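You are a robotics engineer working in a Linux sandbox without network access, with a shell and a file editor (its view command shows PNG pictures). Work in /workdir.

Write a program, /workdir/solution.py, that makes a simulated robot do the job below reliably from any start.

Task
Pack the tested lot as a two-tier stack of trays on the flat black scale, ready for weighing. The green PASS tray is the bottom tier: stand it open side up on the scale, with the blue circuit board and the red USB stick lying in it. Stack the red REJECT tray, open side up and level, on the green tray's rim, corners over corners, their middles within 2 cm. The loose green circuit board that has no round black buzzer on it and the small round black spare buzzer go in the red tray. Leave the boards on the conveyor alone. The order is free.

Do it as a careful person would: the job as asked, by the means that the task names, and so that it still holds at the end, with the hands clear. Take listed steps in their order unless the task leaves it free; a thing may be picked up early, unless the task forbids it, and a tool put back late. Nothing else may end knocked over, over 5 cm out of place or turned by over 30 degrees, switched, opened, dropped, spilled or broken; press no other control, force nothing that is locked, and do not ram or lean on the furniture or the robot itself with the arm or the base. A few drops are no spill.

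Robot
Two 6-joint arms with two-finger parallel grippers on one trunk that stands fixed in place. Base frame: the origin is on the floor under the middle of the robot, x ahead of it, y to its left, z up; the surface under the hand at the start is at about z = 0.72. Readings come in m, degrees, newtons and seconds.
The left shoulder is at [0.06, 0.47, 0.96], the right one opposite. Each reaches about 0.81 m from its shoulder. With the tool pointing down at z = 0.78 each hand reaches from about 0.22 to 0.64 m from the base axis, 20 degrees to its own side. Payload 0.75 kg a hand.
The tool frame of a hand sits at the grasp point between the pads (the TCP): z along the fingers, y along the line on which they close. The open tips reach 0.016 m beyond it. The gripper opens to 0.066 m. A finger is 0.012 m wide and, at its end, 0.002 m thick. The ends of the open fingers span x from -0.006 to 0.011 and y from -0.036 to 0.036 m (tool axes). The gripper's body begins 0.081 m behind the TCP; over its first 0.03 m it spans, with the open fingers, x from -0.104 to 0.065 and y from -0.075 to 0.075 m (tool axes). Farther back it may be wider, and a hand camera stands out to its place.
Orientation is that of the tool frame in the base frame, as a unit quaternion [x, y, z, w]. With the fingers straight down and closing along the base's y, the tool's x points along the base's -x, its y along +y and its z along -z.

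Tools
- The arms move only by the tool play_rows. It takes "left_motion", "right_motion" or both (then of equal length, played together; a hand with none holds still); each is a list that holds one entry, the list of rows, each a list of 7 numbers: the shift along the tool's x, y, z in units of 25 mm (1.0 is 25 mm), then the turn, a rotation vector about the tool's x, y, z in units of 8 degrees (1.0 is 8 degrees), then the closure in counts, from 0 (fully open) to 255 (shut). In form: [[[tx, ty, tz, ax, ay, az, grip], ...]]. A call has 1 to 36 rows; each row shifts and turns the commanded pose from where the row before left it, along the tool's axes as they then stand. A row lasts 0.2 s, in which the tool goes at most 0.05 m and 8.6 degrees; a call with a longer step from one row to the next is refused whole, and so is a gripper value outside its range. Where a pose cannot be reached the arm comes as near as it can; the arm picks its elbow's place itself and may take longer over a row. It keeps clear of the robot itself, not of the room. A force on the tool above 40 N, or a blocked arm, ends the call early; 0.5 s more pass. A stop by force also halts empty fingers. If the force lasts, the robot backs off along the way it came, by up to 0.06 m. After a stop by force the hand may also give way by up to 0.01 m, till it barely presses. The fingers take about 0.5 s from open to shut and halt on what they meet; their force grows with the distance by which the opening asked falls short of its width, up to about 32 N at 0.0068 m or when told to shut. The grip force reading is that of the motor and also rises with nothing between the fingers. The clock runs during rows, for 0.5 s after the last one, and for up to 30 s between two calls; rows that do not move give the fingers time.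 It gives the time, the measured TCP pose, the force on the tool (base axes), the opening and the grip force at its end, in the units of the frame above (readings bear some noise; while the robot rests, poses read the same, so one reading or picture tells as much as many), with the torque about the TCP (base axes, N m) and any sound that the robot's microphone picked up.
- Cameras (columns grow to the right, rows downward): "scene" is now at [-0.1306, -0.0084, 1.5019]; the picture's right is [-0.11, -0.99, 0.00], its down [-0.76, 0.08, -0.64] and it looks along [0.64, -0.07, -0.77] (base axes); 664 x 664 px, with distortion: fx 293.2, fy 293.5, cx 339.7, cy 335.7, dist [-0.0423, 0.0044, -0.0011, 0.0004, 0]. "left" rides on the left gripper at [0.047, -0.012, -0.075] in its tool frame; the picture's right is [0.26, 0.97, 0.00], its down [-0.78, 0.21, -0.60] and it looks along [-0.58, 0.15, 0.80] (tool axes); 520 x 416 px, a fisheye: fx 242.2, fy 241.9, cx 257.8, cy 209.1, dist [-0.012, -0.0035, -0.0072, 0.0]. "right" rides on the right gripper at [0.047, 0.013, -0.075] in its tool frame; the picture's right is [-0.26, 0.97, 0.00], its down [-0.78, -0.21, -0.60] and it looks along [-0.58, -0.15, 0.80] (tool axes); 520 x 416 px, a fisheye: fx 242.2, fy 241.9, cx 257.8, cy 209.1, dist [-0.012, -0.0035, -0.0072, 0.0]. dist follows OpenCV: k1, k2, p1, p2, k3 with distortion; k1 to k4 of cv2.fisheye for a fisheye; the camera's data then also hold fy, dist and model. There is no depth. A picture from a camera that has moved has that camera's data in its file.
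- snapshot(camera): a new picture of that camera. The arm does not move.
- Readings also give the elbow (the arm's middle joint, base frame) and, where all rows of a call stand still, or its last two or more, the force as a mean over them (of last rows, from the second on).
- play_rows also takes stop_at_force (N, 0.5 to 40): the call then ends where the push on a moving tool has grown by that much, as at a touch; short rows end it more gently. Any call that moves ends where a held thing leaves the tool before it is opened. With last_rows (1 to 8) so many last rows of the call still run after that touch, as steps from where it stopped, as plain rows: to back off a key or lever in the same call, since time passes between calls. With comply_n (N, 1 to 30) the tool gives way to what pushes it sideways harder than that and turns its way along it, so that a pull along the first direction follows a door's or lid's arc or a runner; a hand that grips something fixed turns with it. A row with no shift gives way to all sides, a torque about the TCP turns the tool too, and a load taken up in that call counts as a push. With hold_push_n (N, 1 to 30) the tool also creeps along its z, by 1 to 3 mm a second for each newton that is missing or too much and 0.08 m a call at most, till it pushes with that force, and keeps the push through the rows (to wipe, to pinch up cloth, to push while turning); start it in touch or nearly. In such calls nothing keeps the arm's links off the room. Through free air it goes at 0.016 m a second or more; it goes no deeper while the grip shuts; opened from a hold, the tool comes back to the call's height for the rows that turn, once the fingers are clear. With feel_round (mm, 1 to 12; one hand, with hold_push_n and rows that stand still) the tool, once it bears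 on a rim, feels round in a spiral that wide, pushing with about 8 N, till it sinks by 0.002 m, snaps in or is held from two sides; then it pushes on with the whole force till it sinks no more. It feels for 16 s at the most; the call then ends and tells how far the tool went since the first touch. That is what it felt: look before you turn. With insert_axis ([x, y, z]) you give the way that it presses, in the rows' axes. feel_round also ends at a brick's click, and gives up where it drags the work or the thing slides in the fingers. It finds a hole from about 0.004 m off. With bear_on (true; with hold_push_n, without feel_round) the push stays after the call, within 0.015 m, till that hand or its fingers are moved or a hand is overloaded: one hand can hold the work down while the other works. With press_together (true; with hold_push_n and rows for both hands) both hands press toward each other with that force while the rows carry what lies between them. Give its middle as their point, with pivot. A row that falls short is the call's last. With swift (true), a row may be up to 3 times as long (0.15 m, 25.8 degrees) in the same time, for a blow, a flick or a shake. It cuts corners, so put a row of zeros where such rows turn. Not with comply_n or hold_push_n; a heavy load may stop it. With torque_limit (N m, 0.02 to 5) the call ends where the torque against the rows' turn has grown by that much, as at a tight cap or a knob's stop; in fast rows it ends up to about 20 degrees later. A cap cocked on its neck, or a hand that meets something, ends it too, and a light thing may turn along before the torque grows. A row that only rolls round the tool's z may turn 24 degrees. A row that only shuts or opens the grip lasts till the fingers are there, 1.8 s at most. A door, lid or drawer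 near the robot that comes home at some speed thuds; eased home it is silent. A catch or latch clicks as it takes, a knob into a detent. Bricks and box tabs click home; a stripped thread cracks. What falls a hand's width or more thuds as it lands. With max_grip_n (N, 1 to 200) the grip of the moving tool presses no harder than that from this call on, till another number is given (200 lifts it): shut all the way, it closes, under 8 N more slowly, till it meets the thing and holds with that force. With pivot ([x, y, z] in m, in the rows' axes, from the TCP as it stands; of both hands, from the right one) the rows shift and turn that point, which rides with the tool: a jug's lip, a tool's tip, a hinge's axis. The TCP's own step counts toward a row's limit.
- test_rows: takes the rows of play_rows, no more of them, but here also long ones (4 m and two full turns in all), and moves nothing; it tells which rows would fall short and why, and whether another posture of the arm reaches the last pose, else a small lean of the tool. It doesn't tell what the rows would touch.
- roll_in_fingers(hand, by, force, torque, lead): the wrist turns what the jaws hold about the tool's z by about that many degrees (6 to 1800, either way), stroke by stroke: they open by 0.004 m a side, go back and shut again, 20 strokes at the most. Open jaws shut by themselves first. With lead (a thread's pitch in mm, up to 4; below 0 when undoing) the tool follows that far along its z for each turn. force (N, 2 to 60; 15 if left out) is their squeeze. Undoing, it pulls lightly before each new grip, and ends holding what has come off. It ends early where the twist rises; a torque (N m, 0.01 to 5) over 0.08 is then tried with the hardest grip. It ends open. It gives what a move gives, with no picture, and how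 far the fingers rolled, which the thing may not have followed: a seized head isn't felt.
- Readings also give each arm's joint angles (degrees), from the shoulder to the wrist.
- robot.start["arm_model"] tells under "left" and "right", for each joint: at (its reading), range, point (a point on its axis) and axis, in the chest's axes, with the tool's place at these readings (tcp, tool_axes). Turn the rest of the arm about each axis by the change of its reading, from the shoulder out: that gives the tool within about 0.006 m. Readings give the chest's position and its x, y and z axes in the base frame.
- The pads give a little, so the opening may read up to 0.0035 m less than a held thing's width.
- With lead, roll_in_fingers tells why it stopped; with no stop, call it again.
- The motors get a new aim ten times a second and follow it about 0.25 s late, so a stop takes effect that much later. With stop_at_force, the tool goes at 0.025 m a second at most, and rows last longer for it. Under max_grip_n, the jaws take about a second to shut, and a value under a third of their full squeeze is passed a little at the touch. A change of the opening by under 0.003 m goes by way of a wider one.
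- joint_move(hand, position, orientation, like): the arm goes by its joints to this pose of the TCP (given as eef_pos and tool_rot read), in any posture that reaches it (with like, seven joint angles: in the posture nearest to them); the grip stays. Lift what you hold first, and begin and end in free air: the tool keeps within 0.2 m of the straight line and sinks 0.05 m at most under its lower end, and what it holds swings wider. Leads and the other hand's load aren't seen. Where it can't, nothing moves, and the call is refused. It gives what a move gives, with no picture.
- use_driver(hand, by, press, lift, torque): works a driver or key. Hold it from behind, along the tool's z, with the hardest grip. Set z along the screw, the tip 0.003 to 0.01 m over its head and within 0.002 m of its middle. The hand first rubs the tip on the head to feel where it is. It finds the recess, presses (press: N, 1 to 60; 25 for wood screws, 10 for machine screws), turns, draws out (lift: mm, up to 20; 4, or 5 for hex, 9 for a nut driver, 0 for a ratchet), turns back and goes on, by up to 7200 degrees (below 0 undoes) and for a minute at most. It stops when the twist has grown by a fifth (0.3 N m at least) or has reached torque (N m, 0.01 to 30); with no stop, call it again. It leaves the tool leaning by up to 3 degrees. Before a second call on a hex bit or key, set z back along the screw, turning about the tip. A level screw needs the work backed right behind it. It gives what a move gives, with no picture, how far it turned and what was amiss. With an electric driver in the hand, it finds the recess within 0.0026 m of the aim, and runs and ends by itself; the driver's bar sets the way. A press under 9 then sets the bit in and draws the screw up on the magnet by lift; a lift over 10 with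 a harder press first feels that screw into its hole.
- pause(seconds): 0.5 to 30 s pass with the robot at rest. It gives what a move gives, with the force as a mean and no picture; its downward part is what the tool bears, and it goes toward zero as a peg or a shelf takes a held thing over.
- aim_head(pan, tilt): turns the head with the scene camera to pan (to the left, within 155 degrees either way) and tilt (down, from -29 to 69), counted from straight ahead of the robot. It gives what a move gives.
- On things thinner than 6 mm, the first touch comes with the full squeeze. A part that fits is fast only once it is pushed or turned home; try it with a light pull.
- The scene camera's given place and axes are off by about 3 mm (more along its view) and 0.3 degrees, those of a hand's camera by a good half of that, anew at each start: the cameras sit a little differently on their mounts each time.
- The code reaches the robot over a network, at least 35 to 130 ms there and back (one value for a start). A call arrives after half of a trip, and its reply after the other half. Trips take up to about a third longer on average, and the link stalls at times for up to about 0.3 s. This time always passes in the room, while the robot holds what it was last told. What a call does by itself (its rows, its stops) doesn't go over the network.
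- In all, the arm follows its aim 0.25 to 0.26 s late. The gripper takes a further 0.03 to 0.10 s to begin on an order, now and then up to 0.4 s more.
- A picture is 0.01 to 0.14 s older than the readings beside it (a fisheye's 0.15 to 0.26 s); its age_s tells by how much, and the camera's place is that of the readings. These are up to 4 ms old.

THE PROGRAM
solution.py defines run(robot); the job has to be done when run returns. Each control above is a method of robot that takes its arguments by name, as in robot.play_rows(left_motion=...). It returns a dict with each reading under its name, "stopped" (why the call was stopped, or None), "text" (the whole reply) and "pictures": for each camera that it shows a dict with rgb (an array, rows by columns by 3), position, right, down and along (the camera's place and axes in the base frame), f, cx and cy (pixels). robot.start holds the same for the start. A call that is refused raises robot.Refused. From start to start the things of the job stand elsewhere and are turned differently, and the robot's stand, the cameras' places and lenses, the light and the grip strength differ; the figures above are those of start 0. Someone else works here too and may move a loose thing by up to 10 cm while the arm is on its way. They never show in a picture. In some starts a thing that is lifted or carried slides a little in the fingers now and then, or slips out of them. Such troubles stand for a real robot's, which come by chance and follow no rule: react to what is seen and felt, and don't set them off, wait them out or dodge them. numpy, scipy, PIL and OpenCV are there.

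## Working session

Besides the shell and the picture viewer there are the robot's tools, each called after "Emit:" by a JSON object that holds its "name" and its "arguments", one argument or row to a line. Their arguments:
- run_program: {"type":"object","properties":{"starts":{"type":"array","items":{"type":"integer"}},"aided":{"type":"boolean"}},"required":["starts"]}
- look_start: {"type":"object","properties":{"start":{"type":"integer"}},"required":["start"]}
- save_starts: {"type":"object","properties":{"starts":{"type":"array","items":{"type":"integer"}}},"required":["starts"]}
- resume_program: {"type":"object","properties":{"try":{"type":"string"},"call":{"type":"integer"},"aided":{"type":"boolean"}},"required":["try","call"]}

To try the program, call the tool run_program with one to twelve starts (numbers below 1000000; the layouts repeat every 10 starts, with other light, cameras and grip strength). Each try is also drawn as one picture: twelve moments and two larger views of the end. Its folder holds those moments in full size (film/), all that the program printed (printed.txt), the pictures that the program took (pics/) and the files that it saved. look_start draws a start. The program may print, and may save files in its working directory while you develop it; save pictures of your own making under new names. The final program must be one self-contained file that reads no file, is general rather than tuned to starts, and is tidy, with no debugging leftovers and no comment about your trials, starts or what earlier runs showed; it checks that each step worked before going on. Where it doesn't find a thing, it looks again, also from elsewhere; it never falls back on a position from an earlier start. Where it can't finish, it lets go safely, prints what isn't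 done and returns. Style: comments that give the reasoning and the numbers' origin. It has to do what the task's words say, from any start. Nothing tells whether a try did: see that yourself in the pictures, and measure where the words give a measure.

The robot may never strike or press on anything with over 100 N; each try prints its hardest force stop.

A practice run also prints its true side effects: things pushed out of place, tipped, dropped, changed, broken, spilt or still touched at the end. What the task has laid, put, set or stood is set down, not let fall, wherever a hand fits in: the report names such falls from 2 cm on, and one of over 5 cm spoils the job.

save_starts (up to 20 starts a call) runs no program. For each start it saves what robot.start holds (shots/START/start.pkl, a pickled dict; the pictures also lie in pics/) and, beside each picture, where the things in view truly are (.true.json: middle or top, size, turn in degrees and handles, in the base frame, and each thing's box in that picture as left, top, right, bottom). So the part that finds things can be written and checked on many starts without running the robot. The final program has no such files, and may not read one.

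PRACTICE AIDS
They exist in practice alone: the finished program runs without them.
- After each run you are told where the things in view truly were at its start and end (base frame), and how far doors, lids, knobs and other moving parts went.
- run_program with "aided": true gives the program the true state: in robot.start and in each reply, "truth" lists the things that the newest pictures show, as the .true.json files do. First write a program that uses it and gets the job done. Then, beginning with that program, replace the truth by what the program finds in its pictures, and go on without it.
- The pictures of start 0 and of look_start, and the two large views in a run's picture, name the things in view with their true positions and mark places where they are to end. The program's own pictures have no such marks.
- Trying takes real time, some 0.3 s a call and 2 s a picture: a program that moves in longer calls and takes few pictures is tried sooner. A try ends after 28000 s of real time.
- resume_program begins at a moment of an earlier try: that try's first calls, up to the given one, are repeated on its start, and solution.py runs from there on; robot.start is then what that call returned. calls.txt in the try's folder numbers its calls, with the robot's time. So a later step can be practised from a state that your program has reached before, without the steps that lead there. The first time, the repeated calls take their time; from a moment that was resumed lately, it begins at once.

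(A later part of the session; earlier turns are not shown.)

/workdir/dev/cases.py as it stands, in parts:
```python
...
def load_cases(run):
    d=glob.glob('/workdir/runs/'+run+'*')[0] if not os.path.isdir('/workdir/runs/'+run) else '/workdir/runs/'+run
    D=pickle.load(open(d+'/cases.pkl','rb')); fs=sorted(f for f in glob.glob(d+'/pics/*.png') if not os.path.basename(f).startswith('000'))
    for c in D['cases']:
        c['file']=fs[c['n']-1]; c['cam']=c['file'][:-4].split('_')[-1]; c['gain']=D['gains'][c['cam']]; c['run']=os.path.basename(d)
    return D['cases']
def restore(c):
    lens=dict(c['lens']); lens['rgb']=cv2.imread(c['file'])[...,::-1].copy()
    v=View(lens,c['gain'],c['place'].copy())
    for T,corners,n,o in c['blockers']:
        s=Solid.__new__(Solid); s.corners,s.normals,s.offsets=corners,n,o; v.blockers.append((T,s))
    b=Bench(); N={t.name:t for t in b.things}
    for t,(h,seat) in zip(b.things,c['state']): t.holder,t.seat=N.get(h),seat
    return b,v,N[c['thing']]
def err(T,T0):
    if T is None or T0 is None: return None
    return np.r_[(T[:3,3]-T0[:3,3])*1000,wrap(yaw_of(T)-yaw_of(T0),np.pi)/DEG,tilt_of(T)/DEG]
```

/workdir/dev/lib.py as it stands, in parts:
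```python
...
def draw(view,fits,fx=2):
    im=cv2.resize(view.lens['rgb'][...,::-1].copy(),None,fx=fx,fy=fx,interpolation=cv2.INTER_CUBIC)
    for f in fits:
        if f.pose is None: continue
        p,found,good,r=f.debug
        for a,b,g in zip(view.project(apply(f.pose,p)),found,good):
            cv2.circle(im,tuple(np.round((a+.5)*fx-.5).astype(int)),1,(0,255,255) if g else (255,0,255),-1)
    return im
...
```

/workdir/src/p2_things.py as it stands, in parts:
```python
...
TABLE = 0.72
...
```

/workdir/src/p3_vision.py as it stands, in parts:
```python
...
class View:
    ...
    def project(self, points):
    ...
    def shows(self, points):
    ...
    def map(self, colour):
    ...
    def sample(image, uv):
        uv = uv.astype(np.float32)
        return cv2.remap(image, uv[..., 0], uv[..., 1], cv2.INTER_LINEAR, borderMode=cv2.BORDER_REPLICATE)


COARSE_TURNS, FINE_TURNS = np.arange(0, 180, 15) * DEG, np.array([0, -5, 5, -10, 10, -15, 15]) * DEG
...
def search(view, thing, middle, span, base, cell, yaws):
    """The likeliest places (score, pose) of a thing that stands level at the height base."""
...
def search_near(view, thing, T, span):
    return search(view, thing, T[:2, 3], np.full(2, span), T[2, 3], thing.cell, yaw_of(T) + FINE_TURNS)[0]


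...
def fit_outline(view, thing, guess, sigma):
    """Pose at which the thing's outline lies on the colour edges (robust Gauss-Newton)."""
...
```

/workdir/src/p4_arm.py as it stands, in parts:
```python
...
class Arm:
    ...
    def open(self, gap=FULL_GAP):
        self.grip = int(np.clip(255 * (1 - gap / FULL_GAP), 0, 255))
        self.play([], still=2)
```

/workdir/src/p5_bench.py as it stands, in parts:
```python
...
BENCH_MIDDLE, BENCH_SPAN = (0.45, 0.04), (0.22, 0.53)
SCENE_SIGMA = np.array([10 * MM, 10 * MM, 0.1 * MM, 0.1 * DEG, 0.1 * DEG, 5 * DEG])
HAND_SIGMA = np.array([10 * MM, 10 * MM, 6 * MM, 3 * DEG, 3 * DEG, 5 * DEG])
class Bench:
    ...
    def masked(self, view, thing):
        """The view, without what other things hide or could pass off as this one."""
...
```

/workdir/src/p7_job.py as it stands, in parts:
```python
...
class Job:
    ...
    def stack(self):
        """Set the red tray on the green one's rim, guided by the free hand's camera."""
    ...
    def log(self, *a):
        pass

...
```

```bash
cd /workdir && cut -c1-220 runs/010_start43/log.txt | head -30; cat dev/cases.py dev/reg.py dev/lib.py; ls runs/010_start42/pics | head
```

```text
[6] survey scale None green tray[6 2 0 0] red tray[ 6 -5  0  0] blue board[-1 -1  0 -1] green board[ 0 -6  0  0] USB stick[  3 -12   0  -1] buzzer[  8  -5   0 -48]
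[6] PLAN buzzer right cost 2.8 lean -14 [-4.8  0.  17. ] spot [-50. -27.]
[9] see right red tray moved 0 0.65 1.00 [0.6 0.7] err [ 6.5 -4.9  0.   0.2  0. ] shift [5.4 2.6 3.5] [ 0.5 -1.9  0.1]
[12] see right buzzer moved 4 0.37 1.00 [2.3 2.4] err [  5.9  -0.8  -2.1 -48.    0. ]
[14] TRUE MOVE spare buzzer [-84. -29.   0.] tilt 0
[14]   refit buzzer 0.00 0 [10. 10.  0.  0.  0.  0.] err None
[18] see right buzzer moved 93 0.37 1.00 [2.5 2.9] err [  2.4  -3.2  -6.  -37.    0. ]
[18] PLAN buzzer right cost 2.0 lean -14 [ 0.   4.8 17. ] spot [-50. -27.]
[22] see right buzzer moved 2 0.29 1.00 [2.4 2.4] err [  4.4  -2.2  -4.6 -37.    0. ]
[24]   refit buzzer 1.00 24 [ 0.8 -1.1  3.4  0.2  0.7 -0. ] err [  5.2  -3.3  -1.3 -37.    0.7]
[32] touch right hand-goal [ 2.   1.6  5.3  0.7 -0.8 -0.2] deficits [3.4 2.9 2.1 2.  3.4 6.4]
[33] picked buzzer gap 11.7
[35]   refit buzzer 1.00 7 [ 3.8  1.7 -2.2  0.3  0.5  0. ] err [  6.4  -4.5  -4.8 -37.2   0.6]
[35]   refit red tray 1.00 32 [-0.1 -1.   0.6  0.4  0.1 -0.4] err [ 6.4 -5.9  0.6 -0.1  0.4]
[44] touch right hand-goal [ 1.3  0.6 -2.7 -0.  -0.3  0.4] deficits [-1.6  0.5 -0.4 -0.4 -0.6  1.9]
[50] see right red tray moved 0 0.32 1.00 [0.5 0.6] err [ 6.4 -5.9  0.  -0.1  0. ] shift [5.1 1.4 3.3] [ 0.5 -1.9 -0.3]
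[50] see right buzzer moved 1 0.43 1.00 [2.6 2.4] err [  6.2  -7.3  -3.6 -38.1   0. ]
[50] LAID buzzer red tray seat [-50.3 -26.    3.  -60.    0. ] true [ 49.  26.   4. -22.] tilt 0
[53] survey scale None green tray[6 2 0 0] red tray[ 6 -5  0  0] blue board[-1 -1  0 -1] green board[ 1 -5  0  1] USB stick[  3 -12   0  -1]
[72] TROUBLE the scale is nowhere to be seen
[74] survey scale None green tray[6 1 0 0] red tray[ 6 -5  0  0] blue board[-1 -1  0 -1] green board[ 0 -5  0  1] USB stick[  4 -12   0  -1]
[93] TROUBLE the scale is nowhere to be seen
[95] survey scale None green tray[6 1 0 0] red tray[ 6 -5  0  0] blue board[-1 -2  0 -1] green board[ 0 -6  0  1] USB stick[  3 -12   0  -1]
[114] TROUBLE the scale is nowhere to be seen
[116] survey scale None green tray[6 2 0 0] red tray[ 6 -5  0  0] blue board[-1 -1  0 -1] green board[ 0 -6  0  1] USB stick[  3 -12   0  -1]
[135] TROUBLE the scale is nowhere to be seen
[137] survey scale None green tray[6 2 0 0] red tray[ 6 -5  0  0] blue board[-1 -1  0 -1] green board[ 1 -5  0  2] USB stick[  3 -13   0   0]
[156] TROUBLE the scale is nowhere to be seen
[158] survey scale None green tray[6 1 0 0] red tray[ 6 -5  0  0] blue board[-1 -1  0 -1] green board[ 1 -5  0  1] USB stick[  3 -12   0  -1]
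[158] END cpu 131 t 449.9 | buzzer [ 49.  26.   4. -22.] tilt 0 | green tray [-66. 196.   0.  76.] tilt 0 | USB stick [-485.  -204.4    0.   -11. ] tilt 0 | blue board [  46.5 -149.2    0.   -11. ] tilt 0 | red tray [-36
from lib import *
import copy
def load_cases(run):
    d=glob.glob('/workdir/runs/'+run+'*')[0] if not os.path.isdir('/workdir/runs/'+run) else '/workdir/runs/'+run
    D=pickle.load(open(d+'/cases.pkl','rb')); fs=sorted(f for f in glob.glob(d+'/pics/*.png') if not os.path.basename(f).startswith('000'))
    for c in D['cases']:
        c['file']=fs[c['n']-1]; c['cam']=c['file'][:-4].split('_')[-1]; c['gain']=D['gains'][c['cam']]; c['run']=os.path.basename(d)
    return D['cases']
def restore(c):
    lens=dict(c['lens']); lens['rgb']=cv2.imread(c['file'])[...,::-1].copy()
    v=View(lens,c['gain'],c['place'].copy())
    for T,corners,n,o in c['blockers']:
        s=Solid.__new__(Solid); s.corners,s.normals,s.offsets=corners,n,o; v.blockers.append((T,s))
    b=Bench(); N={t.name:t for t in b.things}
    for t,(h,seat) in zip(b.things,c['state']): t.holder,t.seat=N.get(h),seat
    return b,v,N[c['thing']]
def err(T,T0):
    if T is None or T0 is None: return None
    return np.r_[(T[:3,3]-T0[:3,3])*1000,wrap(yaw_of(T)-yaw_of(T0),np.pi)/DEG,tilt_of(T)/DEG]
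# regression over recorded spot cases: reg.py <run globs>
from cases import *
from multiprocessing import Pool
def one(c):
    b,v,t=restore(c); b.misses=[]; a=list(c['args']); a[3]=SCENE_SIGMA if c['cam']=='scene' else HAND_SIGMA
    f=b.spot(v,t,*a); T0=c['truth'][t.name]
    return (c['run'],c['call'],c['cam'],t.name,None if f is None else (f.score,f.share),None if f is None else err(f.pose,T0),T0 is not None)
if __name__=='__main__':
    C=[]; seen=set()
    for g in sys.argv[1:]:
        for d in sorted(glob.glob('/workdir/runs/'+g+'*')):
            if not os.path.exists(d+'/cases.pkl'): continue
            for c in load_cases(os.path.basename(d)):
                if c['kind']!='spot': continue
                T0=c['truth'][c['thing']]; key=(d,c['thing'],None if T0 is None else tuple(T0[:3,3].round(2)),tuple(x[0] for x in c['state'] if x[0]==c['thing']))
                if c['cam']=='scene' and key in seen: continue
                if c['cam']=='scene': seen.add(key)
                C.append(c)
    with Pool(2) as p: Rr=p.map(one,C,4)
    st={}
    for r in Rr:
        if not r[6]: continue
        if r[4] is None or np.linalg.norm(r[5][:3])>28 or (abs(r[5][3])>9 and r[3]!='buzzer'): print('BAD',*r[:4],r[4] and np.round(r[4],2).tolist(),r[5])
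        else: st.setdefault((r[2]=='scene',r[3]),[]).append(r[4])
    for k in sorted(st):
        a=np.array(st[k]); print('scene' if k[0] else 'hand',k[1],len(a),'score min %.2f med %.2f share min %.2f med %.2f'%(a[:,0].min(),np.median(a[:,0]),a[:,1].min(),np.median(a[:,1])))
import glob,pickle,json,os,sys
for f in sorted(glob.glob('/workdir/src/p*.py')): exec(compile(open(f).read(),f,'exec'))
np.set_printoptions(precision=1,suppress=True,linewidth=190)
def readT(r,side): return pose(r[side+'_eef_pos'],Rotation.from_quat(r[side+'_tool_rot']).as_matrix())
def true_pose(t):
    yaw=t['yaw']+(90 if t['size'][1]>t['size'][0] else 0)
    return flat(t['centre'][0],t['centre'][1],t['foot_top_z'][0],yaw*DEG)
def truths(i):
    d={}
    for c in ['scene','left','right']:
        for t in json.load(open(f'/workdir/shots/{i}/pics/000_{c}.true.json'))['things']:
            if 'size' in t and 'centre' in t: d[t['name']]=t
    return d
def mmdeg(d): return np.r_[d[:3]*1000,d[3:]/DEG]
def draw(view,fits,fx=2):
    im=cv2.resize(view.lens['rgb'][...,::-1].copy(),None,fx=fx,fy=fx,interpolation=cv2.INTER_CUBIC)
    for f in fits:
        if f.pose is None: continue
        p,found,good,r=f.debug
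        for a,b,g in zip(view.project(apply(f.pose,p)),found,good):
            cv2.circle(im,tuple(np.round((a+.5)*fx-.5).astype(int)),1,(0,255,255) if g else (255,0,255),-1)
    return im
def ray(view,uv):
    from scipy.optimize import least_squares
    f=lambda a: view.project(apply(view.place,[[a[0],a[1],1.0]]))[0]-uv
    a=least_squares(f,[0,0.]).x; d=view.place[:3,:3]@np.r_[a,1]; return view.place[:3,3],d/np.linalg.norm(d)
def hit(view,uv,axis,val):
    o,d=ray(view,np.array(uv,float)); return o+d*(val-o[axis])/d[axis]
def load(s,run='005'): return pickle.load(open(f'/workdir/runs/{run}_start{s}/log.pkl','rb'))
000_left.json
000_left.png
000_right.json
000_right.png
000_scene.json
000_scene.png
007_scene.json
007_scene.png
011_right.json
011_right.png
```

```bash
cd /workdir/dev && cat > t1.py <<'E'
from cases import *
C=load_cases('010_start42'); ims=[]
for c in C:
    if c['call'] in (27,29) and c['thing']=='red tray':
        b,v,t=restore(c); m=b.masked(v,t); f=fit_outline(m,t,t.pose,HAND_SIGMA); print(c['kind'],f.share,f.count, search_near(m,t,t.pose,.03)[0]); ims.append(draw(v,[f],1))
C=load_cases('010_start43')
c=[c for c in C if c['thing']=='scale'][0]; b,v,t=restore(c)
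m=b.masked(v,t); print(search(m,t,np.array(BENCH_MIDDLE),np.array(BENCH_SPAN),TABLE,2*t.cell,COARSE_TURNS)[0][0])
T=c['truth']['scale']; s,T2=search_near(m,t,T,.04); f=fit_outline(m,t,T2,SCENE_SIGMA); print(s,f.share,err(f.pose,T))
im=draw(v,[f],2)[420:836,140:1180]
cv2.imwrite('../v/a.png',np.vstack([np.hstack(ims),im]))
for c in C:
    if c['thing']=='scale' and c['call']<73 and c['cam']!='scene':
        b,v,t=restore(c); m=b.masked(v,t); s,T2=search_near(m,t,T,.04); f=fit_outline(m,t,T2,HAND_SIGMA); print(c['call'],c['args'][0],'%.2f %.2f'%(s,f.share),f.count,err(f.pose,T))
E
python3 t1.py
```

```text
refit 1.0 5 0.021510694
spot 0.6666666666666666 4 0.026397483
0.19237825
0.22985004 0.8981481481481481 [ 4.7 -2.9 -0.   0.   0. ]
55 [ 0.4 -0.1] 0.23 0.91 67 [-0.5  1.9  2.8  0.7  1.1]
57 [ 0.5 -0.1] 0.27 0.75 72 [ 1.5 -2.3 -2.5  1.2  1.7]
60 [0.4 0.1] 0.09 0.16 12 [ -5.1 -23.    0.4 -13.1   0.2]
62 [0.5 0.1] 0.25 0.90 71 [ -4.5 -17.6   3.6   2.2   3.3]
65 [ 0.4 -0.3] 0.00 0.00 0 None
67 [ 0.5 -0.3] 0.00 0.33 3 [28.  23.3 -0.3  0.2  0.1]
70 [0.4 0.3] 0.00 0.00 0 None
72 [0.5 0.3] -0.05 0.00 0 [32. -8.  0. -5.  0.]
```

View /workdir/v/a.png

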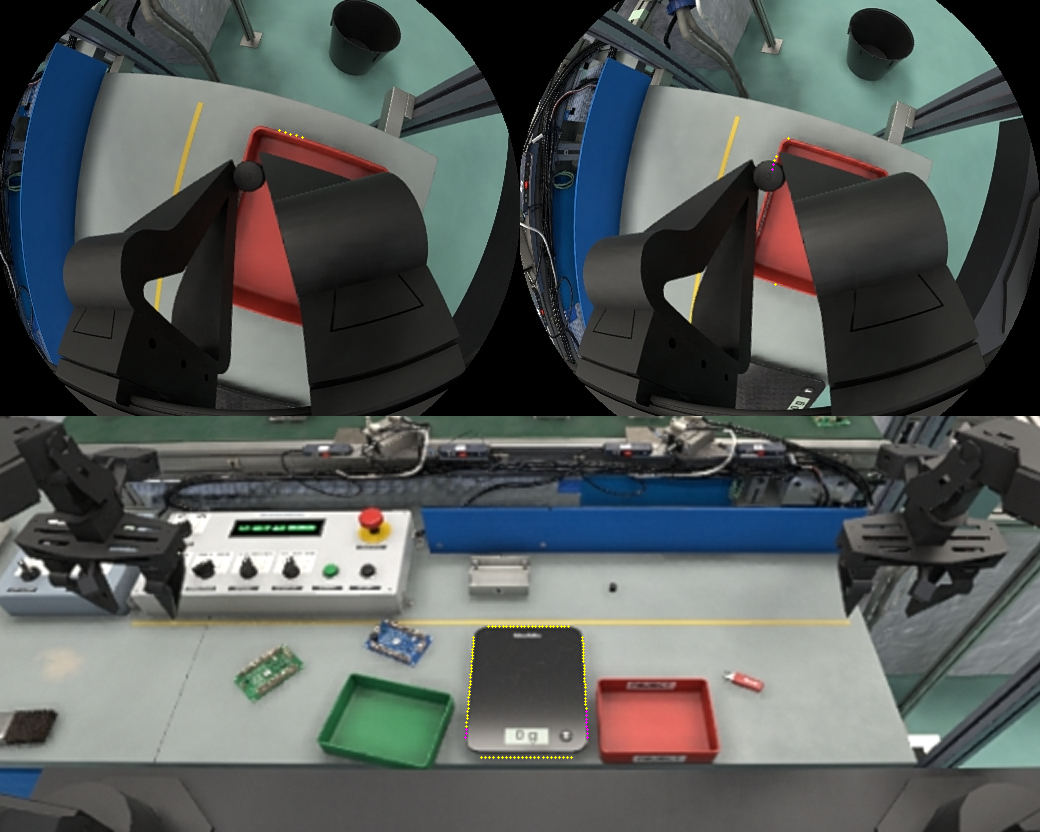

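```bash
cd /workdir/dev && cat > t1.py <<'E'
from cases import *
C=load_cases('010_start43')
c=[c for c in C if c['thing']=='scale'][0]; b,v,t=restore(c)
m=b.masked(v,t); T0=c['truth']['scale']
for s,T in search(m,t,np.array(BENCH_MIDDLE),np.array(BENCH_SPAN),TABLE,2*t.cell,COARSE_TURNS):
    s2,T2=search_near(m,t,T,.04); f=fit_outline(m,t,T2,SCENE_SIGMA); print('%.2f'%s,err(T,T0),'%.2f'%s2,err(T2,T0),'%.2f'%f.share,err(f.pose,T0))
# dark maps of several scenes
ims=[]
for r in ['010_start43','010_start40','010_start42','010_start45','010_start48','010_start49']:
    c=[c for c in load_cases(r) if c['thing']=='scale'][0]; b,v,t=restore(c); m=b.masked(v,t)
    xs,ys=np.arange(.72,.15,-.002),np.arange(.6,-.55,-.002)
    grid=np.stack(np.meshgrid(xs,ys,[.729],indexing='ij'),-1)[:,:,0]; val=m.shows(grid); im=m.sample(m.map('dark'),m.project(grid)); im-=np.percentile(im[val],35)
    ims.append(np.uint8(np.clip((im+15)/80,0,1)*255*val+(~val)*60))
cv2.imwrite('../v/a.png',np.vstack([np.hstack(ims[i:i+2]) for i in (0,2,4)]))
E
python3 t1.py
```

```text
0.19 [ 26. -31.   0. -90.   0.] 0.22 [ 30. -27.   0.  85.   0.] 0.69 [ 28.3 -28.5   0.   89.7   0. ]
0.06 [258. 273.   0.   0.   0.] 0.06 [250. 277.   0.  -5.   0.] 0.53 [252.7 276.4   0.   -0.6   0. ]
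0.02 [298.  25.   0.   0.   0.] 0.04 [298.  25.   0.   0.   0.] 0.22 [293.4  25.   -0.    0.    0. ]
```

View /workdir/v/a.png

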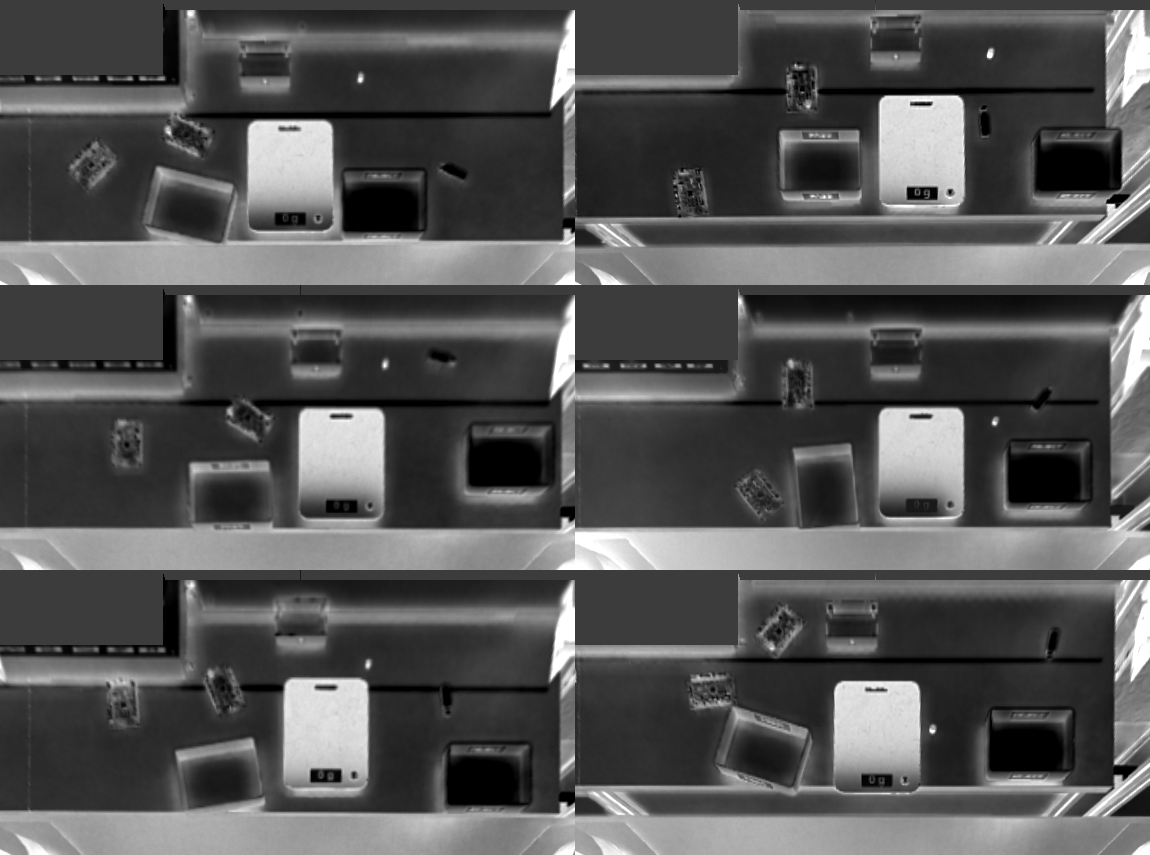

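```bash
cd /workdir && for s in 41 40 48; do echo == $s; sed -n '/PLAN red tray/,/STACKED/p' runs/010_start$s/log.txt | cut -c1-190 | sed 's/  */ /g' | grep -v "refit"; done; cat > dev/t2.py <<'E'
import re,glob,numpy as np
np.set_printoptions(precision=1,suppress=True)
S=[]
for f in glob.glob('/workdir/runs/0[01][089]_*/log.txt'):
    for l in open(f):
        m=re.search(r'see (\w+) .*shift \[(.*?)\] \[(.*?)\]',l)
        if m: S.append([float(x) for x in (m[2]+' '+m[3]).split()])
S=np.array(S); print(len(S)); print(np.percentile(S,[0,2,50,98,100],axis=0))
E
python3 dev/t2.py
```

```text
== 41
[135] PLAN red tray right cost 0.8 lean -0 [-78.5 -1. 29. ] spot [0. 0.]
[138] see right red tray moved 0 0.80 1.00 [0.6 0.9] err [8.2 4.1 0. 0.2 0. ] shift [9.2 3.5 0.4] [-1.9 -1.2 3.2]
[144] picked red tray gap 2.3
[146] see left green tray moved 0 0.64 1.00 [0.5 0.9] err [ 9.7 4.8 -0. 0.7 0. ] shift [ 9.5 9. -2. ] [ 0.9 0. -4. ]
[146] see left blue board moved 0 0.71 0.98 [1.4 2.1] err [9.3 5. 2.3 0.4 0. ]
[146] see left USB stick moved 1 0.99 1.00 [3. 2.8] err [3.5 5.6 2.3 0.4 0. ]
[148] stack off [ 1.8 -1. 13.6 -1. 0.1 -0.7] true [ 3. -1. 12. 0. 0.] 2
[150] stack off [ 1.4 -1.7 17.9 -0.2 0.1 0.3] true [ 2. -2. 18. 1. 0.] 1
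[152] stack off [-0.7 -1. 7.3 -0. -0. 0. ] true [ 0. -1. 7. 0. 0.] 1
[156] touch right hand-goal [ 2.1 2.5 10.7 0.2 -0.2 0.2] deficits [ 0.2 -1.5 3.5]
[157] stack off [ 1.8 2. 10.1 0. -0.3 0. ] true [ 2. 2. 10. 1. 0.] 1
[163] touch right hand-goal [-1. -1.1 -1.4 0.5 -0.5 -0.5] deficits [-6.3 2. 2.7 4.7]
[164] stack off [-1.8 -2.6 0.2 0.3 -0.5 -0.2] true [-1. -2. 0. 0. 0.] 1
[172] touch right hand-goal [ 3.7 1.2 3.7 0.2 -0.4 0. ] deficits [ 5.3 0.3 -0.1 0.4 1.8 3.6]
[173] stack off [ 4. 2.1 3.4 0.4 -0.3 -0.2] true [5. 2. 4. 0. 0.] 1
[178] stack off [ 4.3 2.4 -0.8 -0.1 0. -0.2] true [5. 2. 0. 0. 0.] 0
[178] STACKED [ 2.4 -4.3 35. -0.2 0. ] true [-2.1 5. 35. 0. ] tilt 0
== 40
[149] PLAN red tray right cost 1.4 lean -7 [78.5 -2.9 29.6] spot [0. 0.]
[152] see right red tray moved 0 0.84 1.00 [0.6 0.8] err [7. 2.7 0. 0.5 0. ] shift [ 6.7 3.1 -1.6] [-2.8 -2.6 4.6]
[158] picked red tray gap 2.3
[160] see left green tray moved 0 0.72 1.00 [0.5 0.9] err [ 7.8 5.8 -0. 0.9 0. ] shift [3.6 8.4 0.1] [-2. 0.4 3.6]
[160] see left blue board moved 0 0.65 0.91 [1.5 2.3] err [7. 6.6 2.7 0.6 0. ]
[160] see left USB stick moved 0 0.99 1.00 [3. 2.8] err [0.7 7. 2.3 0. 0. ]
[163] stack off [-2.6 0.8 15. -1.8 0.9 -0.2] true [-1. 1. 11. 0. 0.] 3
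[165] stack off [-1.7 1.2 15.4 -0. 0.1 0.2] true [-1. 0. 13. 1. 0.] 2
[167] stack off [-1.7 -0.2 10.8 0.1 -0. -0.1] true [-1. -1. 8. 0. 0.] 1
[172] touch right hand-goal [ 2.7 2.7 3.1 0.2 -0.3 -0.1] deficits [-2.4 1.4 2.5 4.2]
[173] stack off [ 2.8 2.7 3.3 0.2 -0.2 -0.2] true [4. 2. 1. 0. 0.] 1
[180] touch right hand-goal [ 0.9 0.4 0.8 0.3 -0.5 0. ] deficits [4.4 0.9 0.1 1.8 2.7]
[181] stack off [-0.7 -1.4 1.2 0.2 -0.5 0.2] true [-1. -2. 0. 0. 0.] 1
[187] stack off [-1.5 -0.6 -1. -0.5 0.3 0.1] true [-2. -1. 0. 0. 0.] 0
[187] STACKED [-0.5 1.5 35. 0.1 0. ] true [ 0.9 -2. 35. 0. ] tilt 0
== 48
[175] PLAN red tray right cost 1.3 lean -0 [78.5 -1. 29. ] spot [0. 0.]
[178] see right red tray moved 0 0.80 1.00 [0.6 0.7] err [ 0.4 -3.9 0. -2.4 0. ] shift [ 2.3 -3.8 0.2] [-2.5 -1.6 -1.9]
[184] picked red tray gap 2.1
[186] see left green tray moved 0 0.89 1.00 [0.6 0.9] err [ 3.3 -2.3 0. -0.3 0. ] shift [ 3.8 -6.3 7.4] [-4.2 -1.9 -1.3]
[186] see left blue board moved 0 0.77 1.00 [1.7 2.3] err [ 4.1 -1.9 2.3 -0.4 0. ]
[186] see left USB stick moved 1 0.96 1.00 [2.9 2.8] err [10.1 -2.7 -1. 0.1 0. ]
[189] stack off [-2.6 1.8 17.2 -1.3 0.8 0.5] true [-3. 2. 16. 0. 0.] 1
[191] stack off [-1.7 -2. 14. 0.2 0.4 0.2] true [-2. -2. 14. 0. 0.] 1
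[193] stack off [ 1.8 1.9 13. 0.2 -0.1 -0.2] true [ 1. 2. 12. 0. 0.] 1
[199] touch right hand-goal [-0.9 -0.2 0.1 -0.4 0.3 -0.1] deficits [ 0.2 -1.6 0.4 0.1 1.8]
[200] stack off [-1.5 -0.4 -0.4 -0.5 0.7 0.1] true [-2. 0. 0. 0. 0.] 0
[205] stack off [-1.3 -0.5 -0.7 -0.3 0.3 0.1] true [-2. 0. 0. 0. 0.] 0
[205] STACKED [-0.5 1.3 35. 0.1 0. ] true [ 0. 2. 35. 0.] tilt 0
181
[[ -9.5 -14.8  -7.1  -5.1  -3.7  -6.4]
 [ -2.5 -13.4  -4.2  -4.   -2.7  -5.5]
 [  6.7   1.2   0.7  -1.3  -0.5  -1. ]
 [ 15.   11.5   6.9   4.8   2.8   4.7]
 [ 15.3  15.9   8.6   5.3   3.5   4.8]]
```

```bash
cd /workdir && cat > dev/t2.py <<'E'
import re,glob,numpy as np
np.set_printoptions(precision=1,suppress=True)
D=[];E=[]
for f in glob.glob('/workdir/runs/0[01][09]_*/log.txt'):
    last={}
    for l in open(f):
        m=re.search(r'see (\w+) (\w+ tray) moved (\d+).*shift \[(.*?)\] \[(.*?)\]',l)
        if m:
            v=np.array([float(x) for x in (m[4]+' '+m[5]).split()])
            if m[1] in last:
                d=v-last[m[1]][1]; (D if last[m[1]][0]==m[2] else E).append([np.linalg.norm(d[:2]),abs(d[2]),np.linalg.norm(d[3:5]),abs(d[5])])
            last[m[1]]=(m[2],v)
for X in D,E: print(len(X)); print(np.percentile(X,[50,90,98,100],axis=0))
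E
python3 dev/t2.py; cat dev/ed.py; sed -n '/survey.*green tray/,/LAID green tray/p' runs/010_start40/log.txt | sed -n '/PLAN green tray/,/LAID green/p' | cut -c1-200 | head -24
```

```text
94
[[ 2.3  0.4  0.2  0.3]
 [ 6.7  2.4  1.6  1.2]
 [14.1  4.5  3.1  1.8]
 [17.6  5.7  3.7  3.6]]
35
[[ 4.5  1.9  1.1  0.6]
 [ 8.3  4.   2.   1.6]
 [11.6  6.1  2.7  2.3]
 [14.3  7.7  3.1  2.5]]
def sub(f,a,b,n=1):
    f='/workdir/'+f; s=open(f).read(); assert s.count(a)>=1,(f,a); open(f,'w').write(s.replace(a,b) if n==0 else s.replace(a,b,n))
def between(f,a,b,new):
    f='/workdir/'+f; s=open(f).read(); i=s.index(a); j=s.index(b,i) if b else len(s); open(f,'w').write(s[:i]+new+s[j:])
[46] PLAN green tray right cost 0.9 lean 7 [-78.5   1.   29.9] spot [12.  0.]
[49] see right green tray moved 0 0.64 1.00 [0.3 0.6] err [6.2 6.8 0.  0.3 0. ] shift [ 7.8 11.5 -2.3] [-2.4 -3.7  3.1]
[51] TRUE MOVE pass tray [40. 81.  0.] tilt 0
[51]   refit green tray 0.00 0 [ 0.  0.  0. -0.  0. -0.] err None
[55] see right green tray None None None err [-33.8 -74.2   0.    0.3   0. ] shift [ 7.8 11.5 -2.3] [-2.4 -3.7  3.1]
[55] TROUBLE the green tray is not where it was seen
[58] survey scale[3 6 0 0] green tray[6 8 0 0] red tray[7 3 0 1] blue board[ 1 10  0  3] green board[1 2 0 0] USB stick[0 6 0 0]
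[58] PLAN green tray left cost 2.0 lean 14 [78.5  2.9 30.5] spot [12.  0.]
[61] see left green tray moved 9 0.32 0.53 [1.6 0.9] err [13.8  3.5 -5.8 -3.4  0. ] shift [0. 0. 0.] [0. 0. 0.]
[63]   refit green tray 0.85 28 [-6.2 -2.  -3.   0.8  0.3 -0.3] err [ 7.6  1.6 -8.8 -3.7  0.8]
[67] picked green tray gap 2.2
[69]   refit green tray 0.27 7 [-0.  -2.6 -0.1  0.   0.1 -1. ] err None
[78] touch left hand-goal [-4.1 -0.4 -6.9  0.1  0.2 -0.1] deficits [-1.8  1.  -2.6 -1.8 -0.8  0.4]
[80] LAID green tray None seat  true [  3.  -2.  48. -88.] tilt 2
```

```bash
cd /workdir/dev && cat > t1.py <<'E'
from cases import *
C=load_cases('010_start40'); ims=[]
for c in C:
    if c['call'] in (55,61,63,69) and c['thing']=='green tray':
        b,v,t=restore(c); m=b.masked(v,t); g=c['args'][0] if c['kind']=='refit' else c['truth'][t.name]
        f=fit_outline(m,t,g,HAND_SIGMA); print(c['kind'],f.share,f.count,err(f.pose,c['truth'][t.name])); ims.append(draw(v,[f],1))
cv2.imwrite('../v/a.png',np.vstack([np.hstack(ims[:2]),np.hstack(ims[2:])]))
E
python3 t1.py
```

```text
spot 0.9024390243902439 37 [12.7  8.6  0.3  0.4  1.5]
spot 1.0 61 [-8.   4.6 -6.1 -3.5  2.2]
refit 0.8484848484848485 28 [ 7.6  1.6 -8.8 -3.7  0.8]
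refit 0.2692307692307692 7 [11.7  2.4 -7.2 -2.9  0.3]
```

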